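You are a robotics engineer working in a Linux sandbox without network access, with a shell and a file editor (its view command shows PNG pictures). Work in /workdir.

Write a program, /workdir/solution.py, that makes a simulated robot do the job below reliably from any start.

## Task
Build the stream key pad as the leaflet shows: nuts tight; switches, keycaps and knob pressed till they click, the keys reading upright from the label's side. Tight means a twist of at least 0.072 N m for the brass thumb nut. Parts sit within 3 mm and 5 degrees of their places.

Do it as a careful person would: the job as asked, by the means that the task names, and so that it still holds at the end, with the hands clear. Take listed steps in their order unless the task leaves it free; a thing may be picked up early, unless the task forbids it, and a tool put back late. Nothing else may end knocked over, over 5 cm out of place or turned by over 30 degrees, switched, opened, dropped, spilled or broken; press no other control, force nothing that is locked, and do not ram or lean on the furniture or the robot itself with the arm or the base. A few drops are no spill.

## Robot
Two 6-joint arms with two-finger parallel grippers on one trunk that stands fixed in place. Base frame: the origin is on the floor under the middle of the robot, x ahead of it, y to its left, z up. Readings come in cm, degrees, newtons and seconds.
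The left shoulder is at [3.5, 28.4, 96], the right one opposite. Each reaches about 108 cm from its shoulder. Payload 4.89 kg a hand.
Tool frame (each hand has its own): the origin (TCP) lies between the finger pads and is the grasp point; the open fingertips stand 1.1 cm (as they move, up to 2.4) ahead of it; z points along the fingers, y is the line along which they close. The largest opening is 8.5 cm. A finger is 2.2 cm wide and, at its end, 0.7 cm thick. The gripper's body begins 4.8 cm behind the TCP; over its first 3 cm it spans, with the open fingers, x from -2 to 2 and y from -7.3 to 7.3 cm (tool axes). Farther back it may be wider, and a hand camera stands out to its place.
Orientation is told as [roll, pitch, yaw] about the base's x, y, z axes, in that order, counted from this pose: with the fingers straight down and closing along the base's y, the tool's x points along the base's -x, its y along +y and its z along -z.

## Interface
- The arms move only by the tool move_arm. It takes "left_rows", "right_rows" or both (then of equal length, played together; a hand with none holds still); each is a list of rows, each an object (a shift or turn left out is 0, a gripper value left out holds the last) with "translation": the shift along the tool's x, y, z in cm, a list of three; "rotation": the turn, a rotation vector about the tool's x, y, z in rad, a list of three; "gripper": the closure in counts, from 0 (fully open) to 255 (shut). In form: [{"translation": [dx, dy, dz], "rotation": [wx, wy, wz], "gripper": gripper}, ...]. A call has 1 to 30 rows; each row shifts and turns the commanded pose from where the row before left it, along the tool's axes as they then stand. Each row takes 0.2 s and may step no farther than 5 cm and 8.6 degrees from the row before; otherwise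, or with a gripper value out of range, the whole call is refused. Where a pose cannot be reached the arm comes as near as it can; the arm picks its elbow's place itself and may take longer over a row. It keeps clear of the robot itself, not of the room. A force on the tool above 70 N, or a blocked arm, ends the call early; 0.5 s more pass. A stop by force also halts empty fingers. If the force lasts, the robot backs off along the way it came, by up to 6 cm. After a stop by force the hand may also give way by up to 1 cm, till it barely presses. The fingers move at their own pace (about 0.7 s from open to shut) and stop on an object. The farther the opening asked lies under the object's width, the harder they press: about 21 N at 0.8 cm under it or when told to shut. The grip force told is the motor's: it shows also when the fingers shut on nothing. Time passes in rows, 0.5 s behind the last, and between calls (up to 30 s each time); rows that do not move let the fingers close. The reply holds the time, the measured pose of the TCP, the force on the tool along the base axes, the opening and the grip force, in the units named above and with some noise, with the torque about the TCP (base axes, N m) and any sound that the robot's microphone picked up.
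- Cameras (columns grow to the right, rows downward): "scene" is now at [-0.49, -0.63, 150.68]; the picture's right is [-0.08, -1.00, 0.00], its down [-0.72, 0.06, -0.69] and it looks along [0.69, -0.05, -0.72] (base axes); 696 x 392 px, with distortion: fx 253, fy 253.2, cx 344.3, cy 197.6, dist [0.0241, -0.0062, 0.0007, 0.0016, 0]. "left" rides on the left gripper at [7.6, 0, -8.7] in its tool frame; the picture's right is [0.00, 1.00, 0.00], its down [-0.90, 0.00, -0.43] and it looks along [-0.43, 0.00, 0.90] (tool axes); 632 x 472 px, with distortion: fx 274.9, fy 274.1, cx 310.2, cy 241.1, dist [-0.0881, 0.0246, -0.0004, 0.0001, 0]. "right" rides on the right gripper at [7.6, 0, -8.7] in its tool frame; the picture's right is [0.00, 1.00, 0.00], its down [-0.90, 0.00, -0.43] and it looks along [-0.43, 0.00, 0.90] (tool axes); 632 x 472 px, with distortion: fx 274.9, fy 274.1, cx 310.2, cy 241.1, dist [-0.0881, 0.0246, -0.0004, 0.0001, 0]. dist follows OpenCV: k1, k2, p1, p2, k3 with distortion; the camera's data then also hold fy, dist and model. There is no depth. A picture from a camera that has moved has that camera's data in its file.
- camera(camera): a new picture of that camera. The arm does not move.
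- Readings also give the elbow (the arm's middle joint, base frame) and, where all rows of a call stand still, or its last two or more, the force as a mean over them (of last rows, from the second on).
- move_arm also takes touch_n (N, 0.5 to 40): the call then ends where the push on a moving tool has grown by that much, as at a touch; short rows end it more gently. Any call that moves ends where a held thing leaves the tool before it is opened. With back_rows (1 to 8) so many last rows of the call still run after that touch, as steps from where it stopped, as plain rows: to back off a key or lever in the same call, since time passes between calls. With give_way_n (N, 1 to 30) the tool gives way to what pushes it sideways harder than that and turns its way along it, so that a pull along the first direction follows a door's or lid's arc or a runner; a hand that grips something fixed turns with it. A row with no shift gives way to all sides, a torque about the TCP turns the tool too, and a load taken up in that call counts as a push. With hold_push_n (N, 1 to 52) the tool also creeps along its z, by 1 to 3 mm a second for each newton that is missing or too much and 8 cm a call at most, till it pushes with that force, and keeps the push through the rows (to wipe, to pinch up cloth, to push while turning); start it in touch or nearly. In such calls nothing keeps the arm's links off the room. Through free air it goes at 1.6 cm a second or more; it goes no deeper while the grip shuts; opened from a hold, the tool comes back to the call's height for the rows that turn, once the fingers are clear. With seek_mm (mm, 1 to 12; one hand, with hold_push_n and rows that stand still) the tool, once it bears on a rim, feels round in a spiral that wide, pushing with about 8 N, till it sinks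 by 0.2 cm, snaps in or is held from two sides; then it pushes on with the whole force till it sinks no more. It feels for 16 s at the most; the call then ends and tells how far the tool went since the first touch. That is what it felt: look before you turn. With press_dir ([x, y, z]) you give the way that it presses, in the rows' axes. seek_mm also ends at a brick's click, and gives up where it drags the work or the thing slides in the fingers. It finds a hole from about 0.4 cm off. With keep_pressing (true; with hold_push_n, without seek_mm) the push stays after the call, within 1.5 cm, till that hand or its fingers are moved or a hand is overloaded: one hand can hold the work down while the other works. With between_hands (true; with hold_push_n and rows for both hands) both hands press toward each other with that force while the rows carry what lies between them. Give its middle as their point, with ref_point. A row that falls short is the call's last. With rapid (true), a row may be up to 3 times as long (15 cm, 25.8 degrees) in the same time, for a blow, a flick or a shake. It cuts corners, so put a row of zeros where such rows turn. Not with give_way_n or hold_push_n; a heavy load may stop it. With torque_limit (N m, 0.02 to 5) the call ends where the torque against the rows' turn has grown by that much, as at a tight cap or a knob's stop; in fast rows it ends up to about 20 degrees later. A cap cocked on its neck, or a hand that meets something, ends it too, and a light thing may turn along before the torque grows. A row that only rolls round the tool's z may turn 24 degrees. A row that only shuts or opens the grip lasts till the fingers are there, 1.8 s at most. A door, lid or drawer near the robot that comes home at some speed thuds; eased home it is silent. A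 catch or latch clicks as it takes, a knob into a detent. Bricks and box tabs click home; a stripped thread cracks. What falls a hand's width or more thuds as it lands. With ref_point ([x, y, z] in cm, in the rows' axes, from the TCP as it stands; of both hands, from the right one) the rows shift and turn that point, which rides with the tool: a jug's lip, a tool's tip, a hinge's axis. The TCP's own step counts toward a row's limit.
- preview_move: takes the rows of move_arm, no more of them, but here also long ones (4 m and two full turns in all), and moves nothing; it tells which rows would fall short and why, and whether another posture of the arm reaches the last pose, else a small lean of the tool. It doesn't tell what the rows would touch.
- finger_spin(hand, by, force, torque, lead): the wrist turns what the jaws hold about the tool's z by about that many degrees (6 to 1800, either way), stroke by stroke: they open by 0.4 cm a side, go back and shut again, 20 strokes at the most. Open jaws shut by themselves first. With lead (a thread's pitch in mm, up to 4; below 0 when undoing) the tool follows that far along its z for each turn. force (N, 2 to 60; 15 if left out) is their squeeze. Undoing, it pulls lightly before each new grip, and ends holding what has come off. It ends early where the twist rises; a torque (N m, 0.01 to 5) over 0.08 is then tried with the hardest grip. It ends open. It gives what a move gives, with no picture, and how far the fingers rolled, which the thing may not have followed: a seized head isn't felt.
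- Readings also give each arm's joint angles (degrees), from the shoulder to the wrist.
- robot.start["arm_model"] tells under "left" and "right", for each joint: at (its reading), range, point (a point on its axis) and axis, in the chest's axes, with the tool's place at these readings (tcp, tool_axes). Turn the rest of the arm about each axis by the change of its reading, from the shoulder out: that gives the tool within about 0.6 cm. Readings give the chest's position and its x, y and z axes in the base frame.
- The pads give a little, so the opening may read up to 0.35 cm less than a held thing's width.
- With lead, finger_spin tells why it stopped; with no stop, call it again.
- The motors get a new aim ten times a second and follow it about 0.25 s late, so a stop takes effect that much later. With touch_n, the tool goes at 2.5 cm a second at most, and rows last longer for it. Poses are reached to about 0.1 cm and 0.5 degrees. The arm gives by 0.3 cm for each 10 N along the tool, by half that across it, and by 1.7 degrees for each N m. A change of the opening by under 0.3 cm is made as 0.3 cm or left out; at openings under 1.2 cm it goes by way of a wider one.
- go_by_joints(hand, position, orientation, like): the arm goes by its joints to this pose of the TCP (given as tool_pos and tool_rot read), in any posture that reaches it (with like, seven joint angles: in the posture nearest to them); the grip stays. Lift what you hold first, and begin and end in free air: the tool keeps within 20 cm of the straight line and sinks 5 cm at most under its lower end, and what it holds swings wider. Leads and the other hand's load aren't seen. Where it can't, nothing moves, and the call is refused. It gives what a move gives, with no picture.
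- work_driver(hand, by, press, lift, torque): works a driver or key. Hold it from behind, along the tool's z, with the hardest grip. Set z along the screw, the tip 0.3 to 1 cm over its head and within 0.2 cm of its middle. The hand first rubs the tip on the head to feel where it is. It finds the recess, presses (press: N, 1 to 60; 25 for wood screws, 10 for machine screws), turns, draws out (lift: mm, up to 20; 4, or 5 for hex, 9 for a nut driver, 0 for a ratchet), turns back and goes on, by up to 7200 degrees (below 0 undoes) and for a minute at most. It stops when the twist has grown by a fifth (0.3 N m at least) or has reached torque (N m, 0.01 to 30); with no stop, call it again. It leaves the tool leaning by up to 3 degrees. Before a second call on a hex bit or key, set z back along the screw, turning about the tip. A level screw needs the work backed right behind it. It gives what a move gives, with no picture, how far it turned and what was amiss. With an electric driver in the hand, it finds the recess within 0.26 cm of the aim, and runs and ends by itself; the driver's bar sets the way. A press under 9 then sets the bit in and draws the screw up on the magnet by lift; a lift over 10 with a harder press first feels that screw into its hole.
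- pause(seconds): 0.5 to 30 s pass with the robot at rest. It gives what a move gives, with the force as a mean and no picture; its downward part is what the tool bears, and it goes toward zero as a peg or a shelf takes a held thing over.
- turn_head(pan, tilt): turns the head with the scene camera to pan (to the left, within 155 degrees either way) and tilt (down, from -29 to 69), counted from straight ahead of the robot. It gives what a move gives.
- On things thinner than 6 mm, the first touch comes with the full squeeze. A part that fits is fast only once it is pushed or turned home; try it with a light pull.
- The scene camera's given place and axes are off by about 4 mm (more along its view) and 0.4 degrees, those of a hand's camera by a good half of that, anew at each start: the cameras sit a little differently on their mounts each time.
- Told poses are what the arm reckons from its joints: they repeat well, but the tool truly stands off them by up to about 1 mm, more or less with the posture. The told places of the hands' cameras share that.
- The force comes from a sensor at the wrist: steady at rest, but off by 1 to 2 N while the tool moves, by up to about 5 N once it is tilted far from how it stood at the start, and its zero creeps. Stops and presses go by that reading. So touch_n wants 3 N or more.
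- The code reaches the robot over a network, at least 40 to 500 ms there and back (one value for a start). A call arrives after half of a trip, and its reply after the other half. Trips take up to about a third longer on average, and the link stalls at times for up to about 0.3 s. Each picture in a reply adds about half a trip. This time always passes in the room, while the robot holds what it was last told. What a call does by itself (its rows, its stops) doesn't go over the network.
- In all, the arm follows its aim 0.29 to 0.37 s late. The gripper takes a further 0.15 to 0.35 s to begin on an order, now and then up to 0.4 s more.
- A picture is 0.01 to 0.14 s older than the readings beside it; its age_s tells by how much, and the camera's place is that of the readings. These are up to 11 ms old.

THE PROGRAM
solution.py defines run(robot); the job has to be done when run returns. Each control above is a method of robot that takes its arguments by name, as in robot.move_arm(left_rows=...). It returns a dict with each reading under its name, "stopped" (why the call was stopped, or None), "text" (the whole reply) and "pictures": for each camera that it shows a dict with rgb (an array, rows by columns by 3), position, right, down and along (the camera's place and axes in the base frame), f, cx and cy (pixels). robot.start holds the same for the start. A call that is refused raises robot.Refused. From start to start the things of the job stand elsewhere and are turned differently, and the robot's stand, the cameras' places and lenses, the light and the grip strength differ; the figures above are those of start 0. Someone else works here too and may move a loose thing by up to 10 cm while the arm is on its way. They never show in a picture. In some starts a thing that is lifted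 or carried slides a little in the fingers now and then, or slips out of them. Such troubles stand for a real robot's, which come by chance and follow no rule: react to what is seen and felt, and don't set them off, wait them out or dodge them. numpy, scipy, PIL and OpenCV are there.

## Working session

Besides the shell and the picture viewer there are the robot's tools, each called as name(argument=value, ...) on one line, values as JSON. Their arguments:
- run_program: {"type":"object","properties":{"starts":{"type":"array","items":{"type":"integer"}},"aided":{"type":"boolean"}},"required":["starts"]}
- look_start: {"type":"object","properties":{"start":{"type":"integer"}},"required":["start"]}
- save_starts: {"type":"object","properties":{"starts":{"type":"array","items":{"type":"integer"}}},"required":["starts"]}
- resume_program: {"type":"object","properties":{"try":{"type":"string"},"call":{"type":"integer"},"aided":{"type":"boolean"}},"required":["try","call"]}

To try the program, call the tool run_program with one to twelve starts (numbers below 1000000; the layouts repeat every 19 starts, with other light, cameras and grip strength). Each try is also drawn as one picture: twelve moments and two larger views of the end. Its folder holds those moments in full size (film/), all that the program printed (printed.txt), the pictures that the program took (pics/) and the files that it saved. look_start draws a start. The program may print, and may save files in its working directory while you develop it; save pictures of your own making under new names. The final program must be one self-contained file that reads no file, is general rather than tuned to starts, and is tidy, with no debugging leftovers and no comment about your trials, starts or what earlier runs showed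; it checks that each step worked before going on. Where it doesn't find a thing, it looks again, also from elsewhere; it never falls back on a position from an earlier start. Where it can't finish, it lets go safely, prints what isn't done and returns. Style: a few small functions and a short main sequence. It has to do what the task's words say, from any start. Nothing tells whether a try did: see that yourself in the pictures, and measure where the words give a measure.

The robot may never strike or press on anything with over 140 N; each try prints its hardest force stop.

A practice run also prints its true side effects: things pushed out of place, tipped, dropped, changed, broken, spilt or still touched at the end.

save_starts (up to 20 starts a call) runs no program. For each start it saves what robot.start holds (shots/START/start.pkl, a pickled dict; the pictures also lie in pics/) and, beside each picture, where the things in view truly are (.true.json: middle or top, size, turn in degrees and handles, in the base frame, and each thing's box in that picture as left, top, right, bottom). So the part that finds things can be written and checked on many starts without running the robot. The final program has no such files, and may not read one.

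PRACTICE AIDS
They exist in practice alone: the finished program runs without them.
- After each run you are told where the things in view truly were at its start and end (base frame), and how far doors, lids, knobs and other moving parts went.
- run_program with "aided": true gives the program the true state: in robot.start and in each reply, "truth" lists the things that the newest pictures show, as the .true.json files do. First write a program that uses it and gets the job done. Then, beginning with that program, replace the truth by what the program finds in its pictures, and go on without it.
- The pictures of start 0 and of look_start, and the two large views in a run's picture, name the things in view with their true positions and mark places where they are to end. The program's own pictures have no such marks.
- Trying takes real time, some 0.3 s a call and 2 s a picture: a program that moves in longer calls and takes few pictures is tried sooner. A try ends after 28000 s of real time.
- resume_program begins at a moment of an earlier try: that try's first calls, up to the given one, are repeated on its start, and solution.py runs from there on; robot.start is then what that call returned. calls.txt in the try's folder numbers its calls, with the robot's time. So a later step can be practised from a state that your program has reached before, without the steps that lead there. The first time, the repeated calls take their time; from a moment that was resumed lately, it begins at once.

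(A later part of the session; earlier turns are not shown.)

```bash
cd /workdir && cat src/i_job.py
```

```text
# ---------------------------------------------------------------- finding, taking and setting down

def locate_layer(bench, part):
    """Finds a loose layer from close by, where it was seen or else on the pad. Returns the hand that saw it and its pose."""
    for near in (bench.loose[part], bench.pad):
        hand = hand_for(bench, near[:3, 3], bench.seat(part))
        views = close_views(hand, near[:3, 3], 9, 6.5)
        T, share = fit_long(part.kind, [near, search_layer(part, near, views)], views)
        log('  long', title(part), sh(T), share)
        if share > 0.55:
            bench.loose[part] = T
            return hand, T
    raise Failed(f'the {title(part)} is not where it was seen')


def locate_small(bench, part):
    """Finds a loose small part from close by. Returns the hand that saw it and its pose."""
    fixed = [bench.seat(other)[:3, 3] for other in bench.mounted if other.kind == part.kind]
    for at in bench.places(part):
        hand = hand_for(bench, at, bench.seat(part))
        T = identify(part, at, close_views(hand, at, 7.3, 3.6))
        if T is not None and all(norm(T[:3, 3] - seat) > 1 for seat in fixed):
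            return hand, T
    raise Failed(f'the {title(part)} is not where it was seen')


def pick_up(bench, hand, part, grasp):
    if grasp.tool is None:
        raise Failed(f'there is no way to grasp the {title(part)}')
    log('grasp', title(part), hand.side, sh(grasp.part), 'cost', grasp.cost, 'open', grasp.opening, 'turn', grasp.turn, untwist(inv(grasp.part) @ grasp.tool @ DOWN) * K)
    bench.tries.setdefault(part, []).append(grasp.tool)
    start = backed(grasp.tool, np.clip((HOVER - grasp.tool[2, 3]) / -grasp.tool[2, 2], 4, 8))
    hand.move(start, opening=grasp.opening)
    hand.move(backed(grasp.tool, 2), step=2)
    if hand.move(grasp.tool, step=0.4, touch_n=4) and norm(hand.pose[:3, 3] - grasp.tool[:3, 3]) > 0.3:
        raise Failed(f'something is in the way of the {title(part)}')
    hand.set_opening(grasp.grip.width - grasp.grip.give - 0.9)
    hand.rows([{}])
    if hand.reading('finger_force') < 3 or not -0.45 < grasp.grip.width - hand.opening < 0.45 + 1.5 * grasp.grip.give:
        raise Failed(f'the fingers missed the {title(part)}')
    miss = inv(hand.pose) @ grasp.tool
    miss[1, 3] = 0  # the fingers centre the part
    hand.hold = Hold(part, miss @ inv(grasp.tool) @ grasp.part, grasp.turn)
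    bench.erase(part, grasp.part)
    hand.rise()


def let_go(hand):
    """Opens the fingers a little and draws them back."""
    give, hand.hold = GRIPS[hand.hold.part.kind].give if hand.hold else 0, None
    hand.set_opening(min(8.5, hand.opening + 1.3 + 1.5 * give))
    hand.move(backed(hand.pose, 2.5), step=1.5)
    hand.rise()


def set_down(hand, tool):
    hand.move(raised(tool, HOVER - tool[2, 3]))
    hand.move(raised(tool, 2), step=2)
    hand.move(raised(tool, -0.4), step=0.35, touch_n=3)
    let_go(hand)


def set_aside(bench, hand):
    """Puts what a hand holds on a free spot."""
    part, grip, _ = hand.hold
    hand.rise()
    for tool in (resting_poses if is_long(part) else standing_poses)(bench, hand):
        if hand.reaches(tool) and hand.reaches(raised(tool, 5)):
            bench.set_aside = [apply(tool @ grip, (0, 0, 0.5))]
            if part in LAYERS:
                bench.loose[part] = tool @ grip
            return set_down(hand, tool)
    raise Failed(f'there is no room to set the {title(part)} down')


def push_clear(bench, hand, part, push):
    """Pushes a layer that the fingers cannot get round into the open."""
    T = bench.loose[part]
    log('slide', title(part), sh(T), 'cost', push.cost, push.shift, sh(push.tool))
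    bench.tries.setdefault(part, []).append(push.tool)
    hand.move(raised(push.tool, HOVER - push.tool[2, 3]), opening=0)
    hand.move(raised(push.tool, 2), step=2)
    if hand.move(push.tool, step=0.4, touch_n=4):
        hand.move(raised(hand.pose, 0.15))
    hand.move(pose(push.shift) @ hand.pose, step=0.4, touch_n=8)
    hand.move(pose(-0.1 * push.shift) @ hand.pose)
    hand.rise()
    bench.erase(part, T)
    bench.loose[part] = pose(0.7 * push.shift) @ T


def fetch(bench, part):
    """Returns a hand that holds a part so that it can go to its seat, after as many pushes and regrips as that takes."""
    for attempt in range(7):
        hand, T = (locate_layer if is_long(part) else locate_small)(bench, part)
        bench.set_aside, grasp = [], choose_grasp(bench, hand, part, T, bench.seat(part))
        if is_long(part) and grasp.cost > 10:
            if attempt % 2 == 0 and bench.buried(1.8) and not bench.buried() and tilt_of(T) < 5:
                set_up_pad(bench, in_the_way=True)
                continue
            if (push := choose_push(bench, hand, part, T)).cost < grasp.cost:
                push_clear(bench, hand, part, push)
                continue
        bench.homes.setdefault(part, T)
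        pick_up(bench, hand, part, grasp)
        if grasp.turn is not None:
            return hand
        set_aside(bench, hand)
    raise Failed(f'the {title(part)} cannot be taken the right way')


# ---------------------------------------------------------------- measuring the pad and the parts

def covering(views, bench, parts):
    """The views without what some small parts on the pad cover."""
    solids = [solid + part.seat for part in parts if not is_long(part) for solid in SHAPES[part.kind].solids]
    return [view.without(solids, bench.pad) for view in views]


def measure_pad(bench):
    """Finds the pad from close by, and its front by the label."""
    top = top_of(bench.mounted)
    T = bench.seat(top)
    hand = hand_for(bench, T[:3, 3], T)
    T, share = fit_long(top.kind, [T], covering(close_views(hand, T[:3, 3], 9, 6.5), bench, bench.mounted))
    if share < 0.4:
        raise Failed('the pad is not where it was seen')
    T = max((T @ inv(pose(top.seat)) @ pose(yaw=yaw) for yaw in (0, 180)), key=lambda T: T[:3, 1] @ (T[:3, 3] - hand.shoulder))
    hand.move(viewpoint(hand, apply(T, (0, -7, 0)), 9, yaw_of(T) + 90), opening=8.5)
    bench.pad = T if has_label(T, hand.look()) else T @ pose(yaw=180)
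    log('pad', sh(bench.pad), share)
    return hand


def set_up_pad(bench, in_the_way=False):
    """Makes sure that the pad stands level, free and within reach."""
    bench.ready = False
    for moves in range(4):
        hand, goal = measure_pad(bench), better_pad_pose(bench, in_the_way and not moves)
        if goal is None:
            bench.ready = True
            return
        log('move pad to', sh(goal))
        bench.homes[BASE] = bench.pad
        pick_up(bench, hand, BASE, choose_grasp(bench, hand, BASE, bench.pad, goal))
        bench.pad = goal @ pose(yaw=hand.hold.turn)
        set_down(hand, bench.pad @ inv(hand.hold.grip))
    raise Failed('the pad cannot be brought within reach')


def side_views(hand, tool, pad):
    """Views from either side of a tool pose above the pad."""
    views = []
    for side in (5, -5):
        beside = raised(pose(side * pad[:3, 1]) @ tool, HOVER - tool[2, 3])
        hand.move(beside if hand.reaches(beside) else raised(tool, HOVER - tool[2, 3]), opening=3.0)
        views.append(hand.look())
    return views


def track_pad(bench, views, parts):
    """Measures the pad, with some parts on it, anew in the frame of the hand that took the views. False if it is not there."""
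    last = raised(bench.pad, BOARD - bench.pad[2, 3])
    for step in (0.4, 0.9):
        T, share = best_fit(stack(parts), [last @ pose((x, y, 0)) for x, y in product((0, step, -step), repeat=2)], views, LEVEL)
        log('track', untwist(inv(last) @ T) * K, share, 'z', T[2, 3])
        if share > (0.62 if step < 0.5 else 0.52):
            bench.pad = T
            return True
    return False


def check_grip(hand, earlier):
    """Measures how the part sits in the fingers. They centre and square it, but it may have slid between them."""
    part, grip, _ = hand.hold
    view, shape = hand.look(), SHAPES[part.kind]
    if part.kind == 'foam':
        shape = Shape(*([piece * (1, hand.opening / GRIPS['foam'].width, 1) for piece in pieces] for pieces in shape))
    if is_long(part):
        T, share = fit(shape, view.tool @ grip, [view], FREE, (9, 6, 4, 3, 2, 1.5))
        log('held', untwist(inv(view.tool @ grip) @ T) * K, share, hand.opening)
        grip, steady = inv(view.tool) @ T, share > 0.5
    else:
        square, body = pose(grip[:3, 3]) @ DOWN, Shape(shape.solids[:1], shape.rims or [shape.solids[0][-4:]])
        T, share = fit(body, view.tool @ square, [steady_view(earlier + [view])], (0.3, FIXED, FIXED, FIXED, 0.03, FIXED))
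        slide, turn = untwist(inv(view.tool @ square) @ T)[0], yaw_of(inv(square) @ grip)
        log('held', untwist(inv(view.tool @ square) @ T) * K, share, hand.opening)
        grip = square @ pose((slide, 0, 0), 90 * round(turn / 90) if SYMMETRY[part.kind] else turn)
        steady = share > 0.52 and abs(slide) < 0.14
        if part.kind == 'keycap':
            log('legend', read_legend(part.colour, view.tool @ grip, [view]))
            steady &= read_legend(part.colour, view.tool @ grip, [view]).argmax() == 0
    if not steady:
        raise Failed(f'the {title(part)} has shifted in the fingers')
    hand.hold = hand.hold._replace(grip=grip)


def layer_sits(bench, views, part):
    pixels = [view.project(level_grid(raised(bench.seat(part), 0.3), 8, 2, 0.3)) for view in views]
    covered = np.concatenate([coloured(view.sample(p), part.colour)[view.shows(p)] for view, p in zip(views, pixels)]).mean()
    log('colour', covered)
    if covered < 0.5 or not track_pad(bench, views, bench.mounted + [part]):
        return False
    T, share = best_fit(SHAPES[part.kind], [raised(bench.seat(part), height) for height in (0, 0.5, 1, 1.5)], views, FREE)
    miss = untwist(inv(bench.seat(part)) @ T)
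    log('sits', title(part), miss * K, share)
    return share > 0.45 and (np.abs(miss) < (0.3, 0.3, 0.5, 0.15, 0.035, 0.035)).all()


def small_part_sits(bench, views, part):
    """It may still stand proud of its seat."""
    others = [other for other in bench.mounted if other != part]
    if not track_pad(bench, covering(views, bench, [part]), others):
        return False
    views, shape = covering(views, bench, others), Shape(SHAPES[part.kind].solids[:3], SHAPES[part.kind].rims)
    slack = (0.3, 0.3, 0.3, FIXED, FIXED, 0.2 if SYMMETRY[part.kind] else FIXED)
    T, share = best_fit(shape, [raised(bench.seat(part), height) for height in (0, 0.4)], views, slack)
    miss, match = untwist(inv(bench.seat(part)) @ T), max(Patch(part, view, apply(T, (0, 0, 0.7))).overlap(T) for view in views)
    legend = read_legend(part.colour, T, views)[0] if part.kind == 'keycap' else 1
    log('sits', title(part), miss * K, share, match, legend)
    return share > 0.4 and match > 0.25 and legend > 0.6 and norm(miss[:2]) < 0.3 and -0.35 < miss[2] < 0.7 and abs(miss[5]) < 0.09


def sits(bench, hand, part):
    """Whether a part is seen on its seat, at a first look or at a second one from elsewhere."""
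    check = layer_sits if is_long(part) else small_part_sits
    tools = [tool_over(bench, hand, part, 3, turns) for turns in ((0, 180), (35, 145, 215, 325))]
    return any(check(bench, side_views(hand, tool, bench.pad), part) for tool in tools)


# ---------------------------------------------------------------- putting parts on and making them fast

def height_over(hand, tool):
    return hand.pose[2, 3] - tool[2, 3]


def push(hand, force, **options):
    """Presses along the fingers. Returns True if something clicked."""
    text = hand.rows([{}] * 5, hold_push_n=force, **options)['text']
    return 'snap' in text or 'click' in text


def lower_onto_seat(bench, hand):
    """Brings the held part over its seat and down till it touches. Returns the tool pose that would seat it."""
    def goal():
        return bench.seat(hand.hold.part, hand.hold.turn) @ inv(hand.hold.grip)

    views, held = side_views(hand, goal(), bench.pad), SHAPES[hand.hold.part.kind].solids
    if not track_pad(bench, [view.without(held, view.tool @ hand.hold.grip) for view in views], bench.mounted):
        bench.ready = False
        raise Failed('the pad has moved')
    hand.move(raised(goal(), HOVER - goal()[2, 3]))
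    check_grip(hand, views)
    hand.move(raised(goal(), 2.1), step=1)
    hand.move(raised(goal(), -0.25), step=0.25, touch_n=3)
    log('down', untwist(inv(goal()) @ hand.pose) * K)
    return goal()


def slip_on(hand, goal):
    """Lets the held layer down over the studs. If it has stopped on them, it is pushed, and then they are felt for."""
    limit = 0.3 if hand.hold.part.kind == 'plate' else 0.6
    for options in ({}, {'seek_mm': 3}):
        if height_over(hand, goal) > limit:
            push(hand, 8, **options)
            log('sought' if options else 'pushed', untwist(inv(goal) @ hand.pose) * K)
    if height_over(hand, goal) > limit:
        raise Failed(f'the {title(hand.hold.part)} does not go over the studs')
    let_go(hand)
    return True


def press_in(hand, goal):
    """Presses the held part onto its seat and lets go. Returns True if it clicked."""
    clicked = push(hand, 6)
    log('pushed', height_over(hand, goal))
    if not clicked and height_over(hand, goal) > 0.27:
        clicked = push(hand, 10, seek_mm=3)
        log('sought', untwist(inv(goal) @ hand.pose) * K)
        if not clicked and height_over(hand, goal) > 0.27 and 'it sank' not in hand.reply['text']:
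            raise Failed(f'the {title(hand.hold.part)} does not go in')
    clicked = clicked or push(hand, 15)
    log('clicked', clicked, height_over(hand, goal))
    hand.rows([{}])
    let_go(hand)
    return clicked


def spin(hand, angle, torque):
    """Screws a nut on by some angle. Returns True once it resists with the torque."""
    reply = hand.call('finger_spin', hand=hand.side, by=angle, lead=0.7, torque=torque)
    if 'nothing' in reply['text']:
        raise Failed('the nut is not between the fingers')
    return 'rose to the torque' in reply['text']


def screw_tight(hand):
    hand.hold = None
    if not any(spin(hand, 1800, 0.085) and spin(hand, 90, 0.11) for _ in range(5)):
        raise Failed('the nut does not get tight')
    hand.rise()
    return True


def place(bench, part):
    """Puts a part on its seat. Returns True if it is fast there."""
    hand = fetch(bench, part)
    goal = lower_onto_seat(bench, hand)
    fast = slip_on(hand, goal) if is_long(part) else screw_tight(hand) if part.kind == 'nut' else press_in(hand, goal)
    if not sits(bench, hand, part):
        raise Failed(f'the {title(part)} does not sit right')
    return fast


def secure(bench, hand, part):
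    """Makes fast a part that rests on its seat: a nut by turning it, the others by pressing with the shut fingertips."""
    if part.kind == 'nut':
        tool = closed_on(GRIPS['nut'], tool_over(bench, hand, part, GRIPS['nut'].middle, range(0, 360, 20)), 0.1)
        hand.move(raised(tool, 2.5), opening=3.0)
        if hand.move(tool, step=0.4, touch_n=4) and height_over(hand, tool) > 0.3:
            raise Failed('something is in the way of the nut')
        screw_tight(hand)
    else:
        tool = tool_over(bench, hand, part, corners(part.kind)[:, 2].max() + fingertip(0))
        hand.move(raised(tool, 1.5), opening=0)
        hand.move(raised(tool, -0.4), step=0.25, touch_n=3)
        log('top', height_over(hand, tool))
        push(hand, 32)
        proud = height_over(hand, tool)
        log('pressed', proud)
        hand.move(backed(hand.pose, 2.5))
        if abs(proud) > 0.27:
            raise Failed(f'the {title(part)} does not go home')


def seen_on_seat(bench, part):
    return sits(bench, hand_for(bench, bench.seat(part)[:3, 3], bench.seat(part)), part)


def mount(bench, part):
    """Puts a part on, unless a mishap has left it on its seat already, and makes it fast."""
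    if part in bench.tries and seen_on_seat(bench, part):
        fast = is_long(part)
    else:
        fast = place(bench, part)
    if not fast or DEV_SECURE(part):
        secure(bench, bench.working, part)
    bench.loose.pop(part, None)
    bench.mounted.append(part)


def retighten(bench, part):
    """Tries a nut again, as the other one's pull on the foam may have eased it."""
    if not seen_on_seat(bench, part):
        raise Failed('the nut is not on its stud')
    secure(bench, bench.working, part)


# ---------------------------------------------------------------- the job

def free_hands(bench):
    for hand in bench.hands:
        if hand.hold:
            set_aside(bench, hand)
        elif hand.pose[2, 3] < HOVER - 1:
            let_go(hand)


def persist(bench, step, part):
    """Does a step. After a mishap the hands are freed and the table is looked over before it is tried again."""
    for attempt in range(ATTEMPTS):
        try:
            if attempt or bench.picture is None:
                free_hands(bench)
                bench.survey(attempt)
            if not bench.ready:
                set_up_pad(bench)
            return step(bench, part)
        except Failed as trouble:
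            print(trouble); log('TROUBLE', trouble)
    raise Failed(f'giving up on the {title(part)}')


ATTEMPTS = 12
STEPS = [(mount, part) for part in LAYERS + NUTS] + [(retighten, NUTS[0])] + [(mount, part) for part in SWITCHES + KEYCAPS + [KNOB]]


def run(robot):
    bench = Bench(robot)
    try:
        for hand in bench.hands:
            park(hand)
        for step, part in STEPS:
            persist(bench, step, part)
        print('done')
    except Failed as trouble:
        print('not done', trouble)
    park(bench.working)
```

```bash
cd /workdir && cat src/e_hand.py src/f_look.py
```

```text
# ---------------------------------------------------------------- moving a hand

def downward(at, yaw=0.0, lean=0.0):
    """A tool pose with the camera looking towards `yaw`; a positive lean swings the fingers that way."""
    return pose(at, yaw, -lean) @ DOWN


def backed(T, distance):
    return T @ pose((0, 0, -distance))


def swing_and_yaw(T):
    """Splits a tool's orientation into the lean of its fingers (a rotation vector) and a turn about the vertical."""
    axis = np.cross([0, 0, -1], T[:3, 2])
    swing = axis * np.arctan2(norm(axis), -T[2, 2]) / (norm(axis) + 1e-12)
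    return swing, yaw_of(twist(np.r_[0, 0, 0, -swing]) @ T @ DOWN)


class Hand:
    """One arm. Its poses are told in the frame in which its own calibrated camera sees the table."""

    def __init__(self, robot, side):
        self.robot, self.side, self.reply = robot, side, robot.start
        self.inward = 1 if side == 'right' else -1
        self.shoulder = np.array([6.0, -42.0 * self.inward, 96.0])
        self.mount_error, self.gain, self.offset = np.eye(4), np.ones(3), np.zeros(3)
        self.calibrated = False
        self.lag = np.eye(4)  # from the measured pose to the commanded one
        self.hold = None

    def reading(self, name):
        return self.reply[f'{self.side}_{name}']

    @property
    def pose(self):
        roll, pitch, yaw = self.reading('tool_rot')
        return pose(self.offset + self.reading('tool_pos'), yaw, pitch, roll) @ DOWN

    @property
    def opening(self):
        return self.reading('gripper_width')

    def posture(self, T):
        """For a tool pose: the arm's heading, its spare reach, the last joint's angle and the wrist's height."""
        wrist = T[:3, 3] - 24.2 * T[:3, 2] - self.shoulder
        heading = np.arctan2(wrist[1], wrist[0]) - self.inward * np.arcsin(min(1, 13.4 / norm(wrist[:2])))
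        ahead = np.array([np.cos(heading), np.sin(heading), 0])
        link = np.cross(T[:3, 2], [-ahead[1], ahead[0], 0])
        link /= norm(link)
        end = wrist - 10 * link
        roll = np.degrees(np.arctan2(link @ T[:3, 1], -link @ T[:3, 0]))
        return np.degrees(heading), 81.7 - np.hypot(end @ ahead, end[2]), roll, min(end[2], wrist[2]) + self.shoulder[2]

    def reaches(self, T, spare=0.7):
        _, slack, roll, height = self.posture(T)
        return slack > spare and abs(roll) < 166 and height > 80.5

    def path(self, start, end, step):
        """Poses from start to end; the hand turns the way round that its last joint allows."""
        ends = []
        for T in (start, end):
            swing, yaw = swing_and_yaw(T)
            heading = self.posture(T)[0]
            ends.append(np.r_[T[:3, 3], swing, heading + wrap(yaw - heading)])
        d = ends[1] - ends[0]
        count = int(max(norm(d[:3]) / step, np.hypot(np.degrees(norm(d[3:6])), d[6]) / 7.6)) + 1
        return [twist(a) @ downward((0, 0, 0), a[6]) for a in np.linspace(*ends, count + 1)[1:]]

    def call(self, name, **arguments):
        try:
            self.reply, self.lag = getattr(self.robot, name)(**arguments), np.eye(4)
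        except self.robot.Refused as refusal:
            raise Failed(f'the robot refused {name}: {refusal}') from refusal
        if self.hold and self.reading('finger_force') < 1:
            part, self.hold = self.hold.part, None
            raise Failed(f'the {title(part)} has slipped out of the fingers')
        return self.reply

    def rows(self, rows, **options):
        return self.call('move_arm', **{f'{self.side}_rows': rows}, **options)

    def play(self, target, step, opening, options):
        poses = [self.pose @ self.lag]
        poses += self.path(poses[0], target, step)
        steps = [untwist(inv(a) @ b) for a, b in zip(poses, poses[1:])]
        rows = [{'translation': d[:3].tolist(), 'rotation': d[3:].tolist()} for d in steps] + [{}]
        if opening is not None and not self.hold:
            rows[0]['gripper'] = counts(opening)
        for chunk in np.array_split(rows, (len(rows) + 29) // 30):
            if self.rows(list(chunk), **options)['stopped']:
                return self.reply['stopped']

    def move(self, target, step=4.8, opening=None, **options):
        """Goes to a pose, in rows of `step` cm. Returns True if a touch ended the move."""
        for _ in range(3):
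            stop = self.play(target, step, opening, options)
            miss = untwist(inv(self.pose) @ target)
            if stop and 'held thing' not in stop:
                if 'touch_n' in options:
                    return True
                raise Failed(f'the {self.side} arm stopped: {stop}')
            if not stop and norm(miss[:3]) < 0.35 and norm(miss[3:]) < 0.04:
                self.lag = twist(0.6 * miss)
                return False
        raise Failed(f'the {self.side} arm fell short')

    def rise(self, height=HOVER):
        if self.pose[2, 3] < height - 0.5:
            self.move(raised(self.pose, height - self.pose[2, 3]), step=2)

    def set_opening(self, opening):
        lag = self.lag
        self.rows([{'gripper': counts(opening)}])
        self.lag = lag

    def look(self):
        picture = self.robot.camera(camera=self.side)['pictures'][self.side]
        view = View(picture, self.opening, self.mount_error, self.gain)
        self.offset = view.tool[:3, 3] - self.reading('tool_pos')
        return view


def counts(opening):
    return int(np.clip(round(255 * (1 - opening / 8.5)), 0, 255))


# ---------------------------------------------------------------- where to look from

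def park(hand):
    hand.rise(86)
    hand.move(downward((48, -42 * hand.inward, 96)))


def calibrate(hand, shift):
    """Finds how the hand's camera sits on its mount by viewing the kit board from many sides."""
    middle, views = shift + (73, -5 * hand.inward, BOARD), []
    for yaw, lean, height in ((-120, 0, 8), (-80, 20, 13), (-40, -15, 7), (0, 25, 14), (0, -10, 11), (40, 15, 7),
                              (80, -15, 13), (120, 10, 8)):
        hand.move(backed(downward(middle, hand.inward * (20 - yaw), lean), height), opening=8.5)
        views.append(hand.look())
    hand.mount_error = align_fingers(views, solve_mount(views, middle))
    hand.gain, hand.calibrated = white_balance(views, middle), True


def overviews(hand, shift):
    if not hand.calibrated:
        calibrate(hand, shift)
    views = []
    for x, y, lean in ((64, 10, 0), (84, 4, 15), (86, 18, 15), (84, 34, 15), (64, 32, 0)):
        hand.move(downward(shift + (x, -y * hand.inward, 96), 0, lean), opening=8.5)
        views.append(hand.look())
    return views


def viewpoint(hand, at, height, yaw):
    """A tool pose that points at a place from `height` above it, leaning outwards no more than it must."""
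    heading = hand.posture(downward(at))[0]
    for lean in range(0, 50, 5):
        T = pose(at, heading, -lean) @ downward((0, 0, 0), yaw - heading)
        T = backed(T, height / np.cos(np.radians(lean)))
        if hand.reaches(T):
            return T
    raise Failed(f'the {hand.side} hand cannot look at {np.round(at)}')


def close_views(hand, at, height, opening):
    heading, views = hand.posture(downward(at))[0], []
    turns = (-70, 0, 70) if hand.posture(hand.pose)[2] > 0 else (70, 0, -70)
    for turn in turns:
        hand.move(viewpoint(hand, at, height, heading + turn), opening=opening)
        views.append(hand.look())
    return views
```

```bash
cd /workdir && cat src/g_bench.py src/h_plan.py
```

```text
# ---------------------------------------------------------------- what lies where

def solid_part(kind, T):
    """An obstacle: a function that tells how far points stay from the boxes around a part's solids."""
    into, boxes = inv(T), [((s.min(0) + s.max(0)) / 2, np.ptp(s, axis=0) / 2) for s in SHAPES[kind].solids]
    return lambda points: np.min([(np.abs(apply(into, points) - middle) - half).max(-1) for middle, half in boxes], 0)


def solid_cells(mask, top):
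    """An obstacle that stands on some cells of the grid and reaches up to `top`."""
    outside, inside = (cv2.distanceTransform(m.astype(np.uint8), cv2.DIST_L2, 3) * CELL for m in (~mask, mask))
    beside, top = outside - inside, np.broadcast_to(top, mask.shape)

    def distance(points):
        cells = ((points[..., 1::-1] - GRID[0, 0, 1::-1]) / (-CELL, CELL)).round().astype(int).clip(0, np.array(mask.shape) - 1)
        cells = cells[..., 0], cells[..., 1]
        return np.maximum(beside[cells], points[..., 2] - top[cells])
    return distance


def clearance(points, obstacles):
    return np.min([distance(points) for distance in obstacles], 0)


class Bench:
    """What is known of the table: a picture from above, the kit board, the loose long parts and the pad."""

    def __init__(self, robot):
        self.hands = [Hand(robot, 'left'), Hand(robot, 'right')]
        self.picture = self.board = self.bystanders = self.pad = self.working = None
        self.mounted, self.loose, self.homes, self.set_aside = [], {}, {}, []
        self.tries = {}  # for each part, the tool poses at which it has been taken or pushed
        self.ready = False  # whether the pad is known to stand where the hands can work on it

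    def take(self, hand):
        """Gives the table to one hand."""
        if self.working not in (hand, None):
            park(self.working)
        self.working = hand
        return hand

    def seat(self, part, turn=0):
        return self.pad @ pose(part.seat, turn)

    def assembly(self):
        return {part: self.seat(part) for part in [BASE] + self.mounted}

    def survey(self, attempt):
        """Looks the whole table over, each attempt from other places."""
        shift = pose(yaw=100 * attempt)[:3, 1] * min(attempt, 3)
        hands = sorted(self.hands[::-1], key=lambda hand: hand is not self.working)
        views = [view for hand in hands for view in overviews(self.take(hand), shift)]
        self.picture, self.set_aside = mosaic(views), []
        self.board = find_board(self.picture, views)
        self.loose = {part: self.find_long(part, (0.5, 1.5, 2.8), views) for part in LAYERS if part not in self.mounted}
        self.find_pad(views)
        kit = self.covered(1.5) | footprint(apply(self.board, corners('kit board')), 2.0)
        self.bystanders = find_bystanders(self.picture, self.table(-15) & ~kit) & ~kit

    def find_long(self, part, heights, views, guesses=()):
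        weight = np.where(footprint(apply(self.board, corners('kit board'))), 1, 0.6)
        T = find_strip(coloured(self.picture, part.colour) * weight)
        return fit_long(part.kind, [*guesses, *(raised(T, BOARD + height - T[2, 3]) for height in heights)], views)[0]

    def buried(self, margin=0.0):
        """Whether a loose layer lies over the pad, or over a margin around it."""
        pad = footprint(apply(self.pad, corners('base')), margin)
        return any((pad & footprint(apply(T, corners(part.kind)))).sum() * CELL ** 2 > 3 for part, T in self.loose.items())

    def find_pad(self, views):
        """Finds the pad anew, unless a loose layer has come to lie over it."""
        top, known = top_of(self.mounted), self.pad is not None
        if known and self.buried():
            return
        T = self.find_long(top, [top.seat[2]], views, [self.seat(top)] if known else []) @ inv(pose(top.seat))
        if not known or norm(T[:2, 3] - self.pad[:2, 3]) > 0.6 or abs(wrap(yaw_of(T) - yaw_of(self.pad), 180)) > 3:
            self.pad, self.ready = T, False

    def table(self, front):
        """The cells in view that lie behind a line along the kit board."""
        return self.picture.any(2) & (apply(inv(self.board), GRID)[..., 1] > front)

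    def covered(self, margin):
        placed = {**self.assembly(), **self.loose}
        return np.any([footprint(apply(T, corners(part.kind)), margin) for part, T in placed.items()], 0)

    def erase(self, part, T):
        """Forgets a part that has been taken up."""
        self.picture[footprint(apply(T, corners(part.kind)), 1.5)] = WOOD
        self.loose.pop(part, None)

    def clutter(self):
        """The cells on which small things lie."""
        rim = ~footprint(apply(self.board, rectangle(57, 23, 0)))
        plain = coloured(self.picture, 'wood') | coloured(self.picture, 'grey') & rim
        rails = np.any([footprint(apply(self.board, rail), 0.5) for rail in SHAPES['rails'].solids], 0)
        return opened(self.table(-20.5) & ~(plain | rails | self.covered(1.3) | self.bystanders), 4)

    def obstacles(self, part=None, T=None):
        """All that stands on the table and the board, but for one part at T."""
        clutter, placed = self.clutter(), {**({} if part == BASE else self.assembly()), **self.loose}
        if T is not None:
            clutter &= ~footprint(apply(T, corners(part.kind)), 1.3)
        rising = TABLE + 5 + 1.4 * CELL * self.bystanders.cumsum(1)  # the leaflet leans back
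        return [solid_part('rails', self.board), solid_cells(self.bystanders, rising), solid_cells(clutter, BOARD + 1.7)] + [
            solid_part(other.kind, at) for other, at in placed.items() if other != part]

    def ground(self):
        """The board and the table, which the fingertips may just brush."""
        return [solid_part('kit board', raised(self.board, -0.1)), lambda points: points[..., 2] - TABLE + 0.1]

    def places(self, part):
        """Where a small part may lie, the likeliest place first."""
        own, dark, ranked = coloured(self.picture, part.colour), coloured(self.picture, 'dark'), []
        on_pad = opened(own & ~dark & footprint(apply(self.pad, corners('base')), 1.3), 4)
        for cells in patches(self.clutter()) + patches(on_pad):
            at, area = GRID[cells].mean(0), len(cells[0]) * CELL ** 2
            share = min(own[cells].mean(), 0.5) + 0.2 * (part.kind == 'switch') * dark[cells].mean()
            doubt = 0.02 * (area + self.ground()[0](at)) + 0.3 * on_pad[cells].mean() + 0.2 * (area < 1.2)
            if share > 0.08 and area < 14:
                ranked.append((doubt - share + 0.002 * (part.kind == 'nut') * self.picture[cells][:, 0].mean(), *at))
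        return self.set_aside + [np.array(entry[1:]) for entry in sorted(ranked)[:5]]


# ---------------------------------------------------------------- choosing grasps and places

# part: its pose as the hand will carry it; turn: its yaw on its goal, or None if it has to be set down first
Grasp = namedtuple('Grasp', 'cost tool grip part turn opening', defaults=[None, None])
Push = namedtuple('Push', 'cost tool shift')
Hold = namedtuple('Hold', 'part grip turn')  # grip: the part's pose in the tool frame


def strain(hand, *tools):
    """How awkward the worst of some poses is for an arm."""
    if not all(hand.reaches(tool) for tool in tools):
        return np.inf
    return max((roll / 120) ** 2 + max(0, 2 - slack) for _, slack, roll, _ in map(hand.posture, tools))


def repeats(bench, part, tool):
    """How often a part has been tried with the fingers about there."""
    def fingers(T):
        return np.r_[T[:3, 3], 2 * T[:3, 2], 2 * np.outer(T[:3, 1], T[:3, 1]).ravel()]
    return sum(np.exp(-norm(fingers(tool) - fingers(tried)) ** 2 / 3) for tried in bench.tries.get(part, []))


def closed_on(grip, middle, less=0):
    """The tool pose of a grip whose fingers point at `middle`, `less` short of the usual depth."""
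    return middle @ pose((0, 0, grip.depth - less - fingertip(grip.width)))


def direct_grasps(hand, part, T, goal):
    """Grasps from which a part goes straight to its goal, with the fingers closing across the pad."""
    period = SYMMETRY[part.kind] or 20
    ways = product((0, 1.5, -1.5, 3, -3), (0, 10, -10, 20, -20), (0, 0.15)) if is_long(part) else [(0, 0, 0)]
    ways = [(GRIPS[part.kind], *way) for way in ways] + [(GRIPS['encoder'], SHAFT, 0, 0)] * (part.kind == 'circuit board')
    for (grip, shift, lean, less), side in product(ways, range(0, 360, min(period, 180))):
        tool = closed_on(grip, downward((shift, 0, grip.middle), side, lean), less)
        cost = abs(shift) * (1 + (part == BASE)) + abs(lean) / 8 + 5 * less / grip.middle
        for turn in range(0, 360, period):
            if part.kind == 'nut' or (turn + side) % 180 == 0:
                end = goal @ pose(yaw=turn) @ tool
                yield Grasp(cost + strain(hand, end, raised(end, 4)), T @ tool, grip, T, turn)


def loose_grasps(part, T):
    """Grasps from which a small part is set down upright, or as nearly so as can be."""
    grip = GRIPS[part.kind]
    for side in range(0, 360, SYMMETRY[part.kind] and 90 or 20):
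        across = (T @ pose(yaw=side))[:3, 1]
        slant, yaw = np.degrees(np.arcsin(abs(across[2]))), np.degrees(np.arctan2(-across[0], across[1]))
        for lean, less in product(range(-45, 31, 15), (-0.3, 0, 0.25, 0.5) if slant < 46 else ()):
            tool = closed_on(grip, downward(apply(T, (0, 0, grip.middle)), yaw, lean), less)
            crooked = np.degrees(np.arccos(np.clip(-tool[:3, 2] @ T[:3, 2], -1, 1)))
            left = tilt_of(upright_lean(inv(tool) @ T) @ inv(tool) @ T)
            yield Grasp(10 + (slant + left) / 4 + (crooked + abs(lean)) / 30 + 4 * abs(less + 0.1), tool, grip, T)


def upright_lean(grip):
    """The tool's orientation, at yaw 0, that holds a part most nearly upright."""
    return min((downward((0, 0, 0), 0, lean) for lean in range(-50, 31, 5)), key=lambda R: tilt_of(R @ grip))


def slope_of(T):
    """How steeply a layer rises across its width, towards its y."""
    return np.degrees(np.arcsin(T[2, 1]))


def leans(T):
    """Whether a layer leans on something with one long edge down on the board, where no finger gets beside it."""
    return abs(slope_of(T)) > 8 and T[2, 3] - 2.4 * abs(T[2, 1]) < BOARD + 0.4


def layer_grasps(part, T):
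    """Grasps from which a layer is laid down elsewhere: by its edges near an end, or by its faces if it leans steeply."""
    edges, faces, up = GRIPS[part.kind], Grip(thickness(part), 0, 1.1), np.sign(slope_of(T))
    for shift, side in product(range(-7, 8), (0, 180)):
        for less in (0, 0.15) if abs(shift) > 3 else ():
            tool = closed_on(edges, downward((shift, 0, edges.middle), side), less)
            yield Grasp(abs(shift) + 5 * less / edges.middle, T @ tool, edges, T)
        if abs(slope_of(T)) > 28:
            roll = -up * min(45, 90 - abs(slope_of(T)))
            top = T @ pose((shift, 2.4 * up, faces.width / 2), roll=roll - slope_of(T))
            lying = top @ inv(pose((shift, 0.5 * up, 3.9), roll=-40 * up))  # let go on its lower edge, it falls face up
            yield Grasp(6 + abs(shift), closed_on(faces, top @ downward((0, 0, 0), side)), faces, lying)


def choose_grasp(bench, hand, part, T, goal):
    """The cheapest grasp that the arm reaches and that keeps the fingers off everything else."""
    things, ground, best = bench.obstacles(part, T), bench.ground(), Grasp(200, None, None, None)
    others = () if part == BASE else layer_grasps(part, T) if is_long(part) else loose_grasps(part, T)
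    options = [(grasp.cost + strain(hand, grasp.tool, backed(grasp.tool, 5)) + 4 * repeats(bench, part, grasp.tool), grasp)
               for grasp in (*direct_grasps(hand, part, T, goal), *others)
               if not (part in LAYERS and leans(T) and grasp.grip == GRIPS[part.kind])]
    for (cost, grasp), gap in product(sorted(options, key=lambda option: option[0]), (0.7, 0.4, 0.2)):
        if cost < best.cost:
            opening = grasp.grip.width + 2 * gap
            points = apply(grasp.tool, np.r_[hand_points(opening), hand_points(grasp.grip.width - 1.6 * grasp.grip.give)[::3]])
            room = clearance(points, things).min()
            overlap = max(0, -min(room, clearance(points, ground).min()) - 0.02)
            cost += 3 * (0.7 - gap) + 5 * max(0, 0.4 - room) + 150 * overlap
            best = min(best, grasp._replace(cost=cost, opening=opening), key=lambda grasp: grasp.cost)
    return best


def spare_reach(hand, points):
    return min(hand.posture(downward(at))[1] for at in np.reshape(points, (-1, 3)))


def hand_for(bench, at, goal):
    """The hand that reaches a place best; one that also reaches the goal comes first."""
    def merit(hand):
        spare = spare_reach(hand, [*at[:2], HOVER])
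        return spare + 100 * (min(spare, spare_reach(hand, [*goal[:2, 3], HOVER])) > 1.5)
    return bench.take(max(bench.hands, key=merit))


def free_spots(bench, obstacles, half_x, half_y, yaws):
    """Poses on the kit board at which a rectangle stays clear of the edges and of all things, each with its room."""
    area = level_grid(pose((0, 0, 0.3)), half_x, half_y, 0.5).reshape(-1, 3)
    for at, yaw in product(level_grid(bench.board, 27, 12, 1.5).reshape(-1, 3), yaws):
        room = room_at(bench, obstacles, apply(pose(at, yaw), area))
        if room > 0:
            yield pose(at, yaw), room


def room_at(bench, obstacles, points):
    edge = ((30, 15) - np.abs(apply(inv(bench.board), points)[:, :2])).min()
    return min(edge, clearance(points, obstacles).min()) if edge > 0 else edge


def pad_cost(bench, obstacles, T):
    """How badly a pose of the pad suits the work: too far for a hand, too crowded or too near the board's edge."""
    left, right = (spare_reach(hand, apply(T, [(x, 0, HOVER - BOARD) for x in STUDS])) for hand in bench.hands)
    body, sides = (level_grid(T @ pose((0, 0, z)), x, y, 0.7).reshape(-1, 3) for x, y, z in ((8.4, 2.8, 0.3), (4.9, 4.2, 0.9)))
    crowding = max(0, 0.8 - room_at(bench, obstacles, body)) + max(0, -clearance(sides, obstacles).min())
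    return 20 * crowding + 100 * (left < 2) + 15 * (right < 2) + 50 * (tilt_of(T) > 2)


def better_pad_pose(bench, in_the_way):
    """Where the pad should be moved to, or None if it may stay."""
    obstacles = bench.obstacles(BASE)
    cost = pad_cost(bench, obstacles, bench.pad) + 12 * in_the_way
    if cost < 12:
        return None
    spots = [T for T, room in free_spots(bench, obstacles, 9, 3.5, range(0, 180, 15))]
    costs = [pad_cost(bench, obstacles, T) + 0.1 * norm(T[:3, 3] - bench.pad[:3, 3]) + abs(wrap(yaw_of(T) - yaw_of(bench.pad), 180)) / 60
             + sum(0.5 * max(0, 7 - spare_reach(hand, apply(T, [(x, 0, 7) for x in STUDS]))) for hand in bench.hands)
             + 2 * max(0, 2.5 - room_at(bench, obstacles, apply(T, corners('base')))) for T in spots]
    return spots[np.argmin(costs)] if spots and min(costs) < cost else None


def sideways_pushes(bench, T):
    """Pushes on the upper edge of a leaning layer that let it down flat: their cost, start and shift."""
    up, deck = np.sign(slope_of(T)), top_of(bench.mounted)
    uphill = up * pose(yaw=yaw_of(T))[:3, 1]
    for offset, height in product(range(-4, 5, 2), (0, deck.seat[2] + thickness(deck))):
        edge = apply(T, (offset, 2.4 * up, 0.3))
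        if abs(slope_of(T)) > 8 and edge[2] > BOARD + height:
            yield abs(offset) + height, np.r_[edge[:2], BOARD + height + 0.15] + 1.6 * uphill, -5 * uphill


def endways_pushes(bench, T, obstacles):
    """Pushes on the end of a layer that make room beside it: their cost, start and shift."""
    body = level_grid(T @ pose((0, 0, 0.2)), 8.4, 2.4, 0.6).reshape(-1, 3)
    sides = level_grid(raised(T, 0.3), 7.6, 3.2, 0.4)[[0, -1]]
    for way, length in product((1, -1), (3, 5, 7, 10)):
        along = way * pose(yaw=yaw_of(T))[:3, 0]
        rubbing = sum(np.mean(clearance(body + k * length * along, obstacles) < -0.1) ** 0.5 for k in (0.3, 0.6, 1))
        beside = clearance(sides + length * along, obstacles).min(0)
        room = max(beside[k:k + 7].min() for k in range(len(beside) - 6))
        overhang = max(0, (np.abs(apply(inv(bench.board), T[:3, 3] + length * along)[:2]) - (28, 12)).max())
        cost = 40 * rubbing + 10 * max(0, 0.7 - room) + 5 * overhang + 0.3 * length + min(abs(slope_of(T)), 15)
        for offset in (0, 0.7, -0.7, 1.4, -1.4):
            end = apply(T, (-way * 8.4, offset, 0))
            yield cost + abs(offset), np.r_[end[:2], max(end[2] - 0.6, BOARD + 0.15)] - 1.7 * along, (length + 0.6) * along


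def choose_push(bench, hand, part, T):
    """The cheapest push with the shut fingers that may free a layer."""
    obstacles, options = bench.obstacles(part, T), []
    for (cost, tip, shift), turn in product([*sideways_pushes(bench, T), *endways_pushes(bench, T, obstacles)], (0, 180)):
        tool = backed(downward(tip, yaw_of(T) + turn), fingertip(0))
        room = min(clearance(apply(tool, hand_points(0)) + k * shift, obstacles).min() for k in (0, 0.3, 0.6, 1))
        cost += 10 + 8 * max(0, 0.4 - room) + 30 * max(0, -room) + 8 * repeats(bench, part, tool)
        options.append(Push(cost + strain(hand, raised(tool, 4), pose(shift) @ tool), tool, shift))
    return min(options, key=lambda push: push.cost)


def resting_poses(bench, hand):
    """Tool poses that lay the held long part down, best first: back where it was, else on a free spot."""
    part, grip, _ = hand.hold
    yield from (bench.homes[part] @ pose(yaw=yaw) @ inv(grip) for yaw in (0, 180) if part in bench.homes)
    spots = free_spots(bench, bench.obstacles(part), 9, 3.5, range(0, 360, 30))
    yield from (T @ inv(grip) for T, room in sorted(spots, key=lambda spot: -spot[1]))


def standing_poses(bench, hand):
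    """Tool poses that stand the held small part on a free spot from which it can be taken to its seat, best first."""
    part, grip, _ = hand.hold
    seat, lean, options = bench.seat(part)[:3, 3] + (0, 0, 4), upright_lean(grip), []
    turns = [pose(yaw=yaw) @ lean for yaw in range(0, 360, 15)]
    turns = [pose(-np.r_[(R @ grip)[:2, 3], apply(R @ grip, corners(part.kind))[:, 2].min()]) @ R for R in turns]
    for spot, room in free_spots(bench, bench.obstacles(), 1, 1, [0]):
        at = spot[:3, 3] + (0, 0, 4)
        onward = max(spare_reach(other, [at, seat]) for other in bench.hands)
        options.append((3 * max(0, 4 - room) + 10 * max(0, 4 - onward) + max(0, 4 - spare_reach(hand, at)) + 0.05 * norm(at - seat), spot))
    for _, spot in sorted(options, key=lambda option: option[0]):
        yield min((spot @ R for R in turns), key=lambda tool: strain(hand, tool, raised(tool, 5)))


def tool_over(bench, hand, part, height, turns=(0, 180)):
    """The handiest tool pose that points down at a part's seat from a height above it."""
    return min((bench.seat(part) @ downward((0, 0, height), turn) for turn in turns), key=lambda tool: strain(hand, raised(tool, 2)))
```

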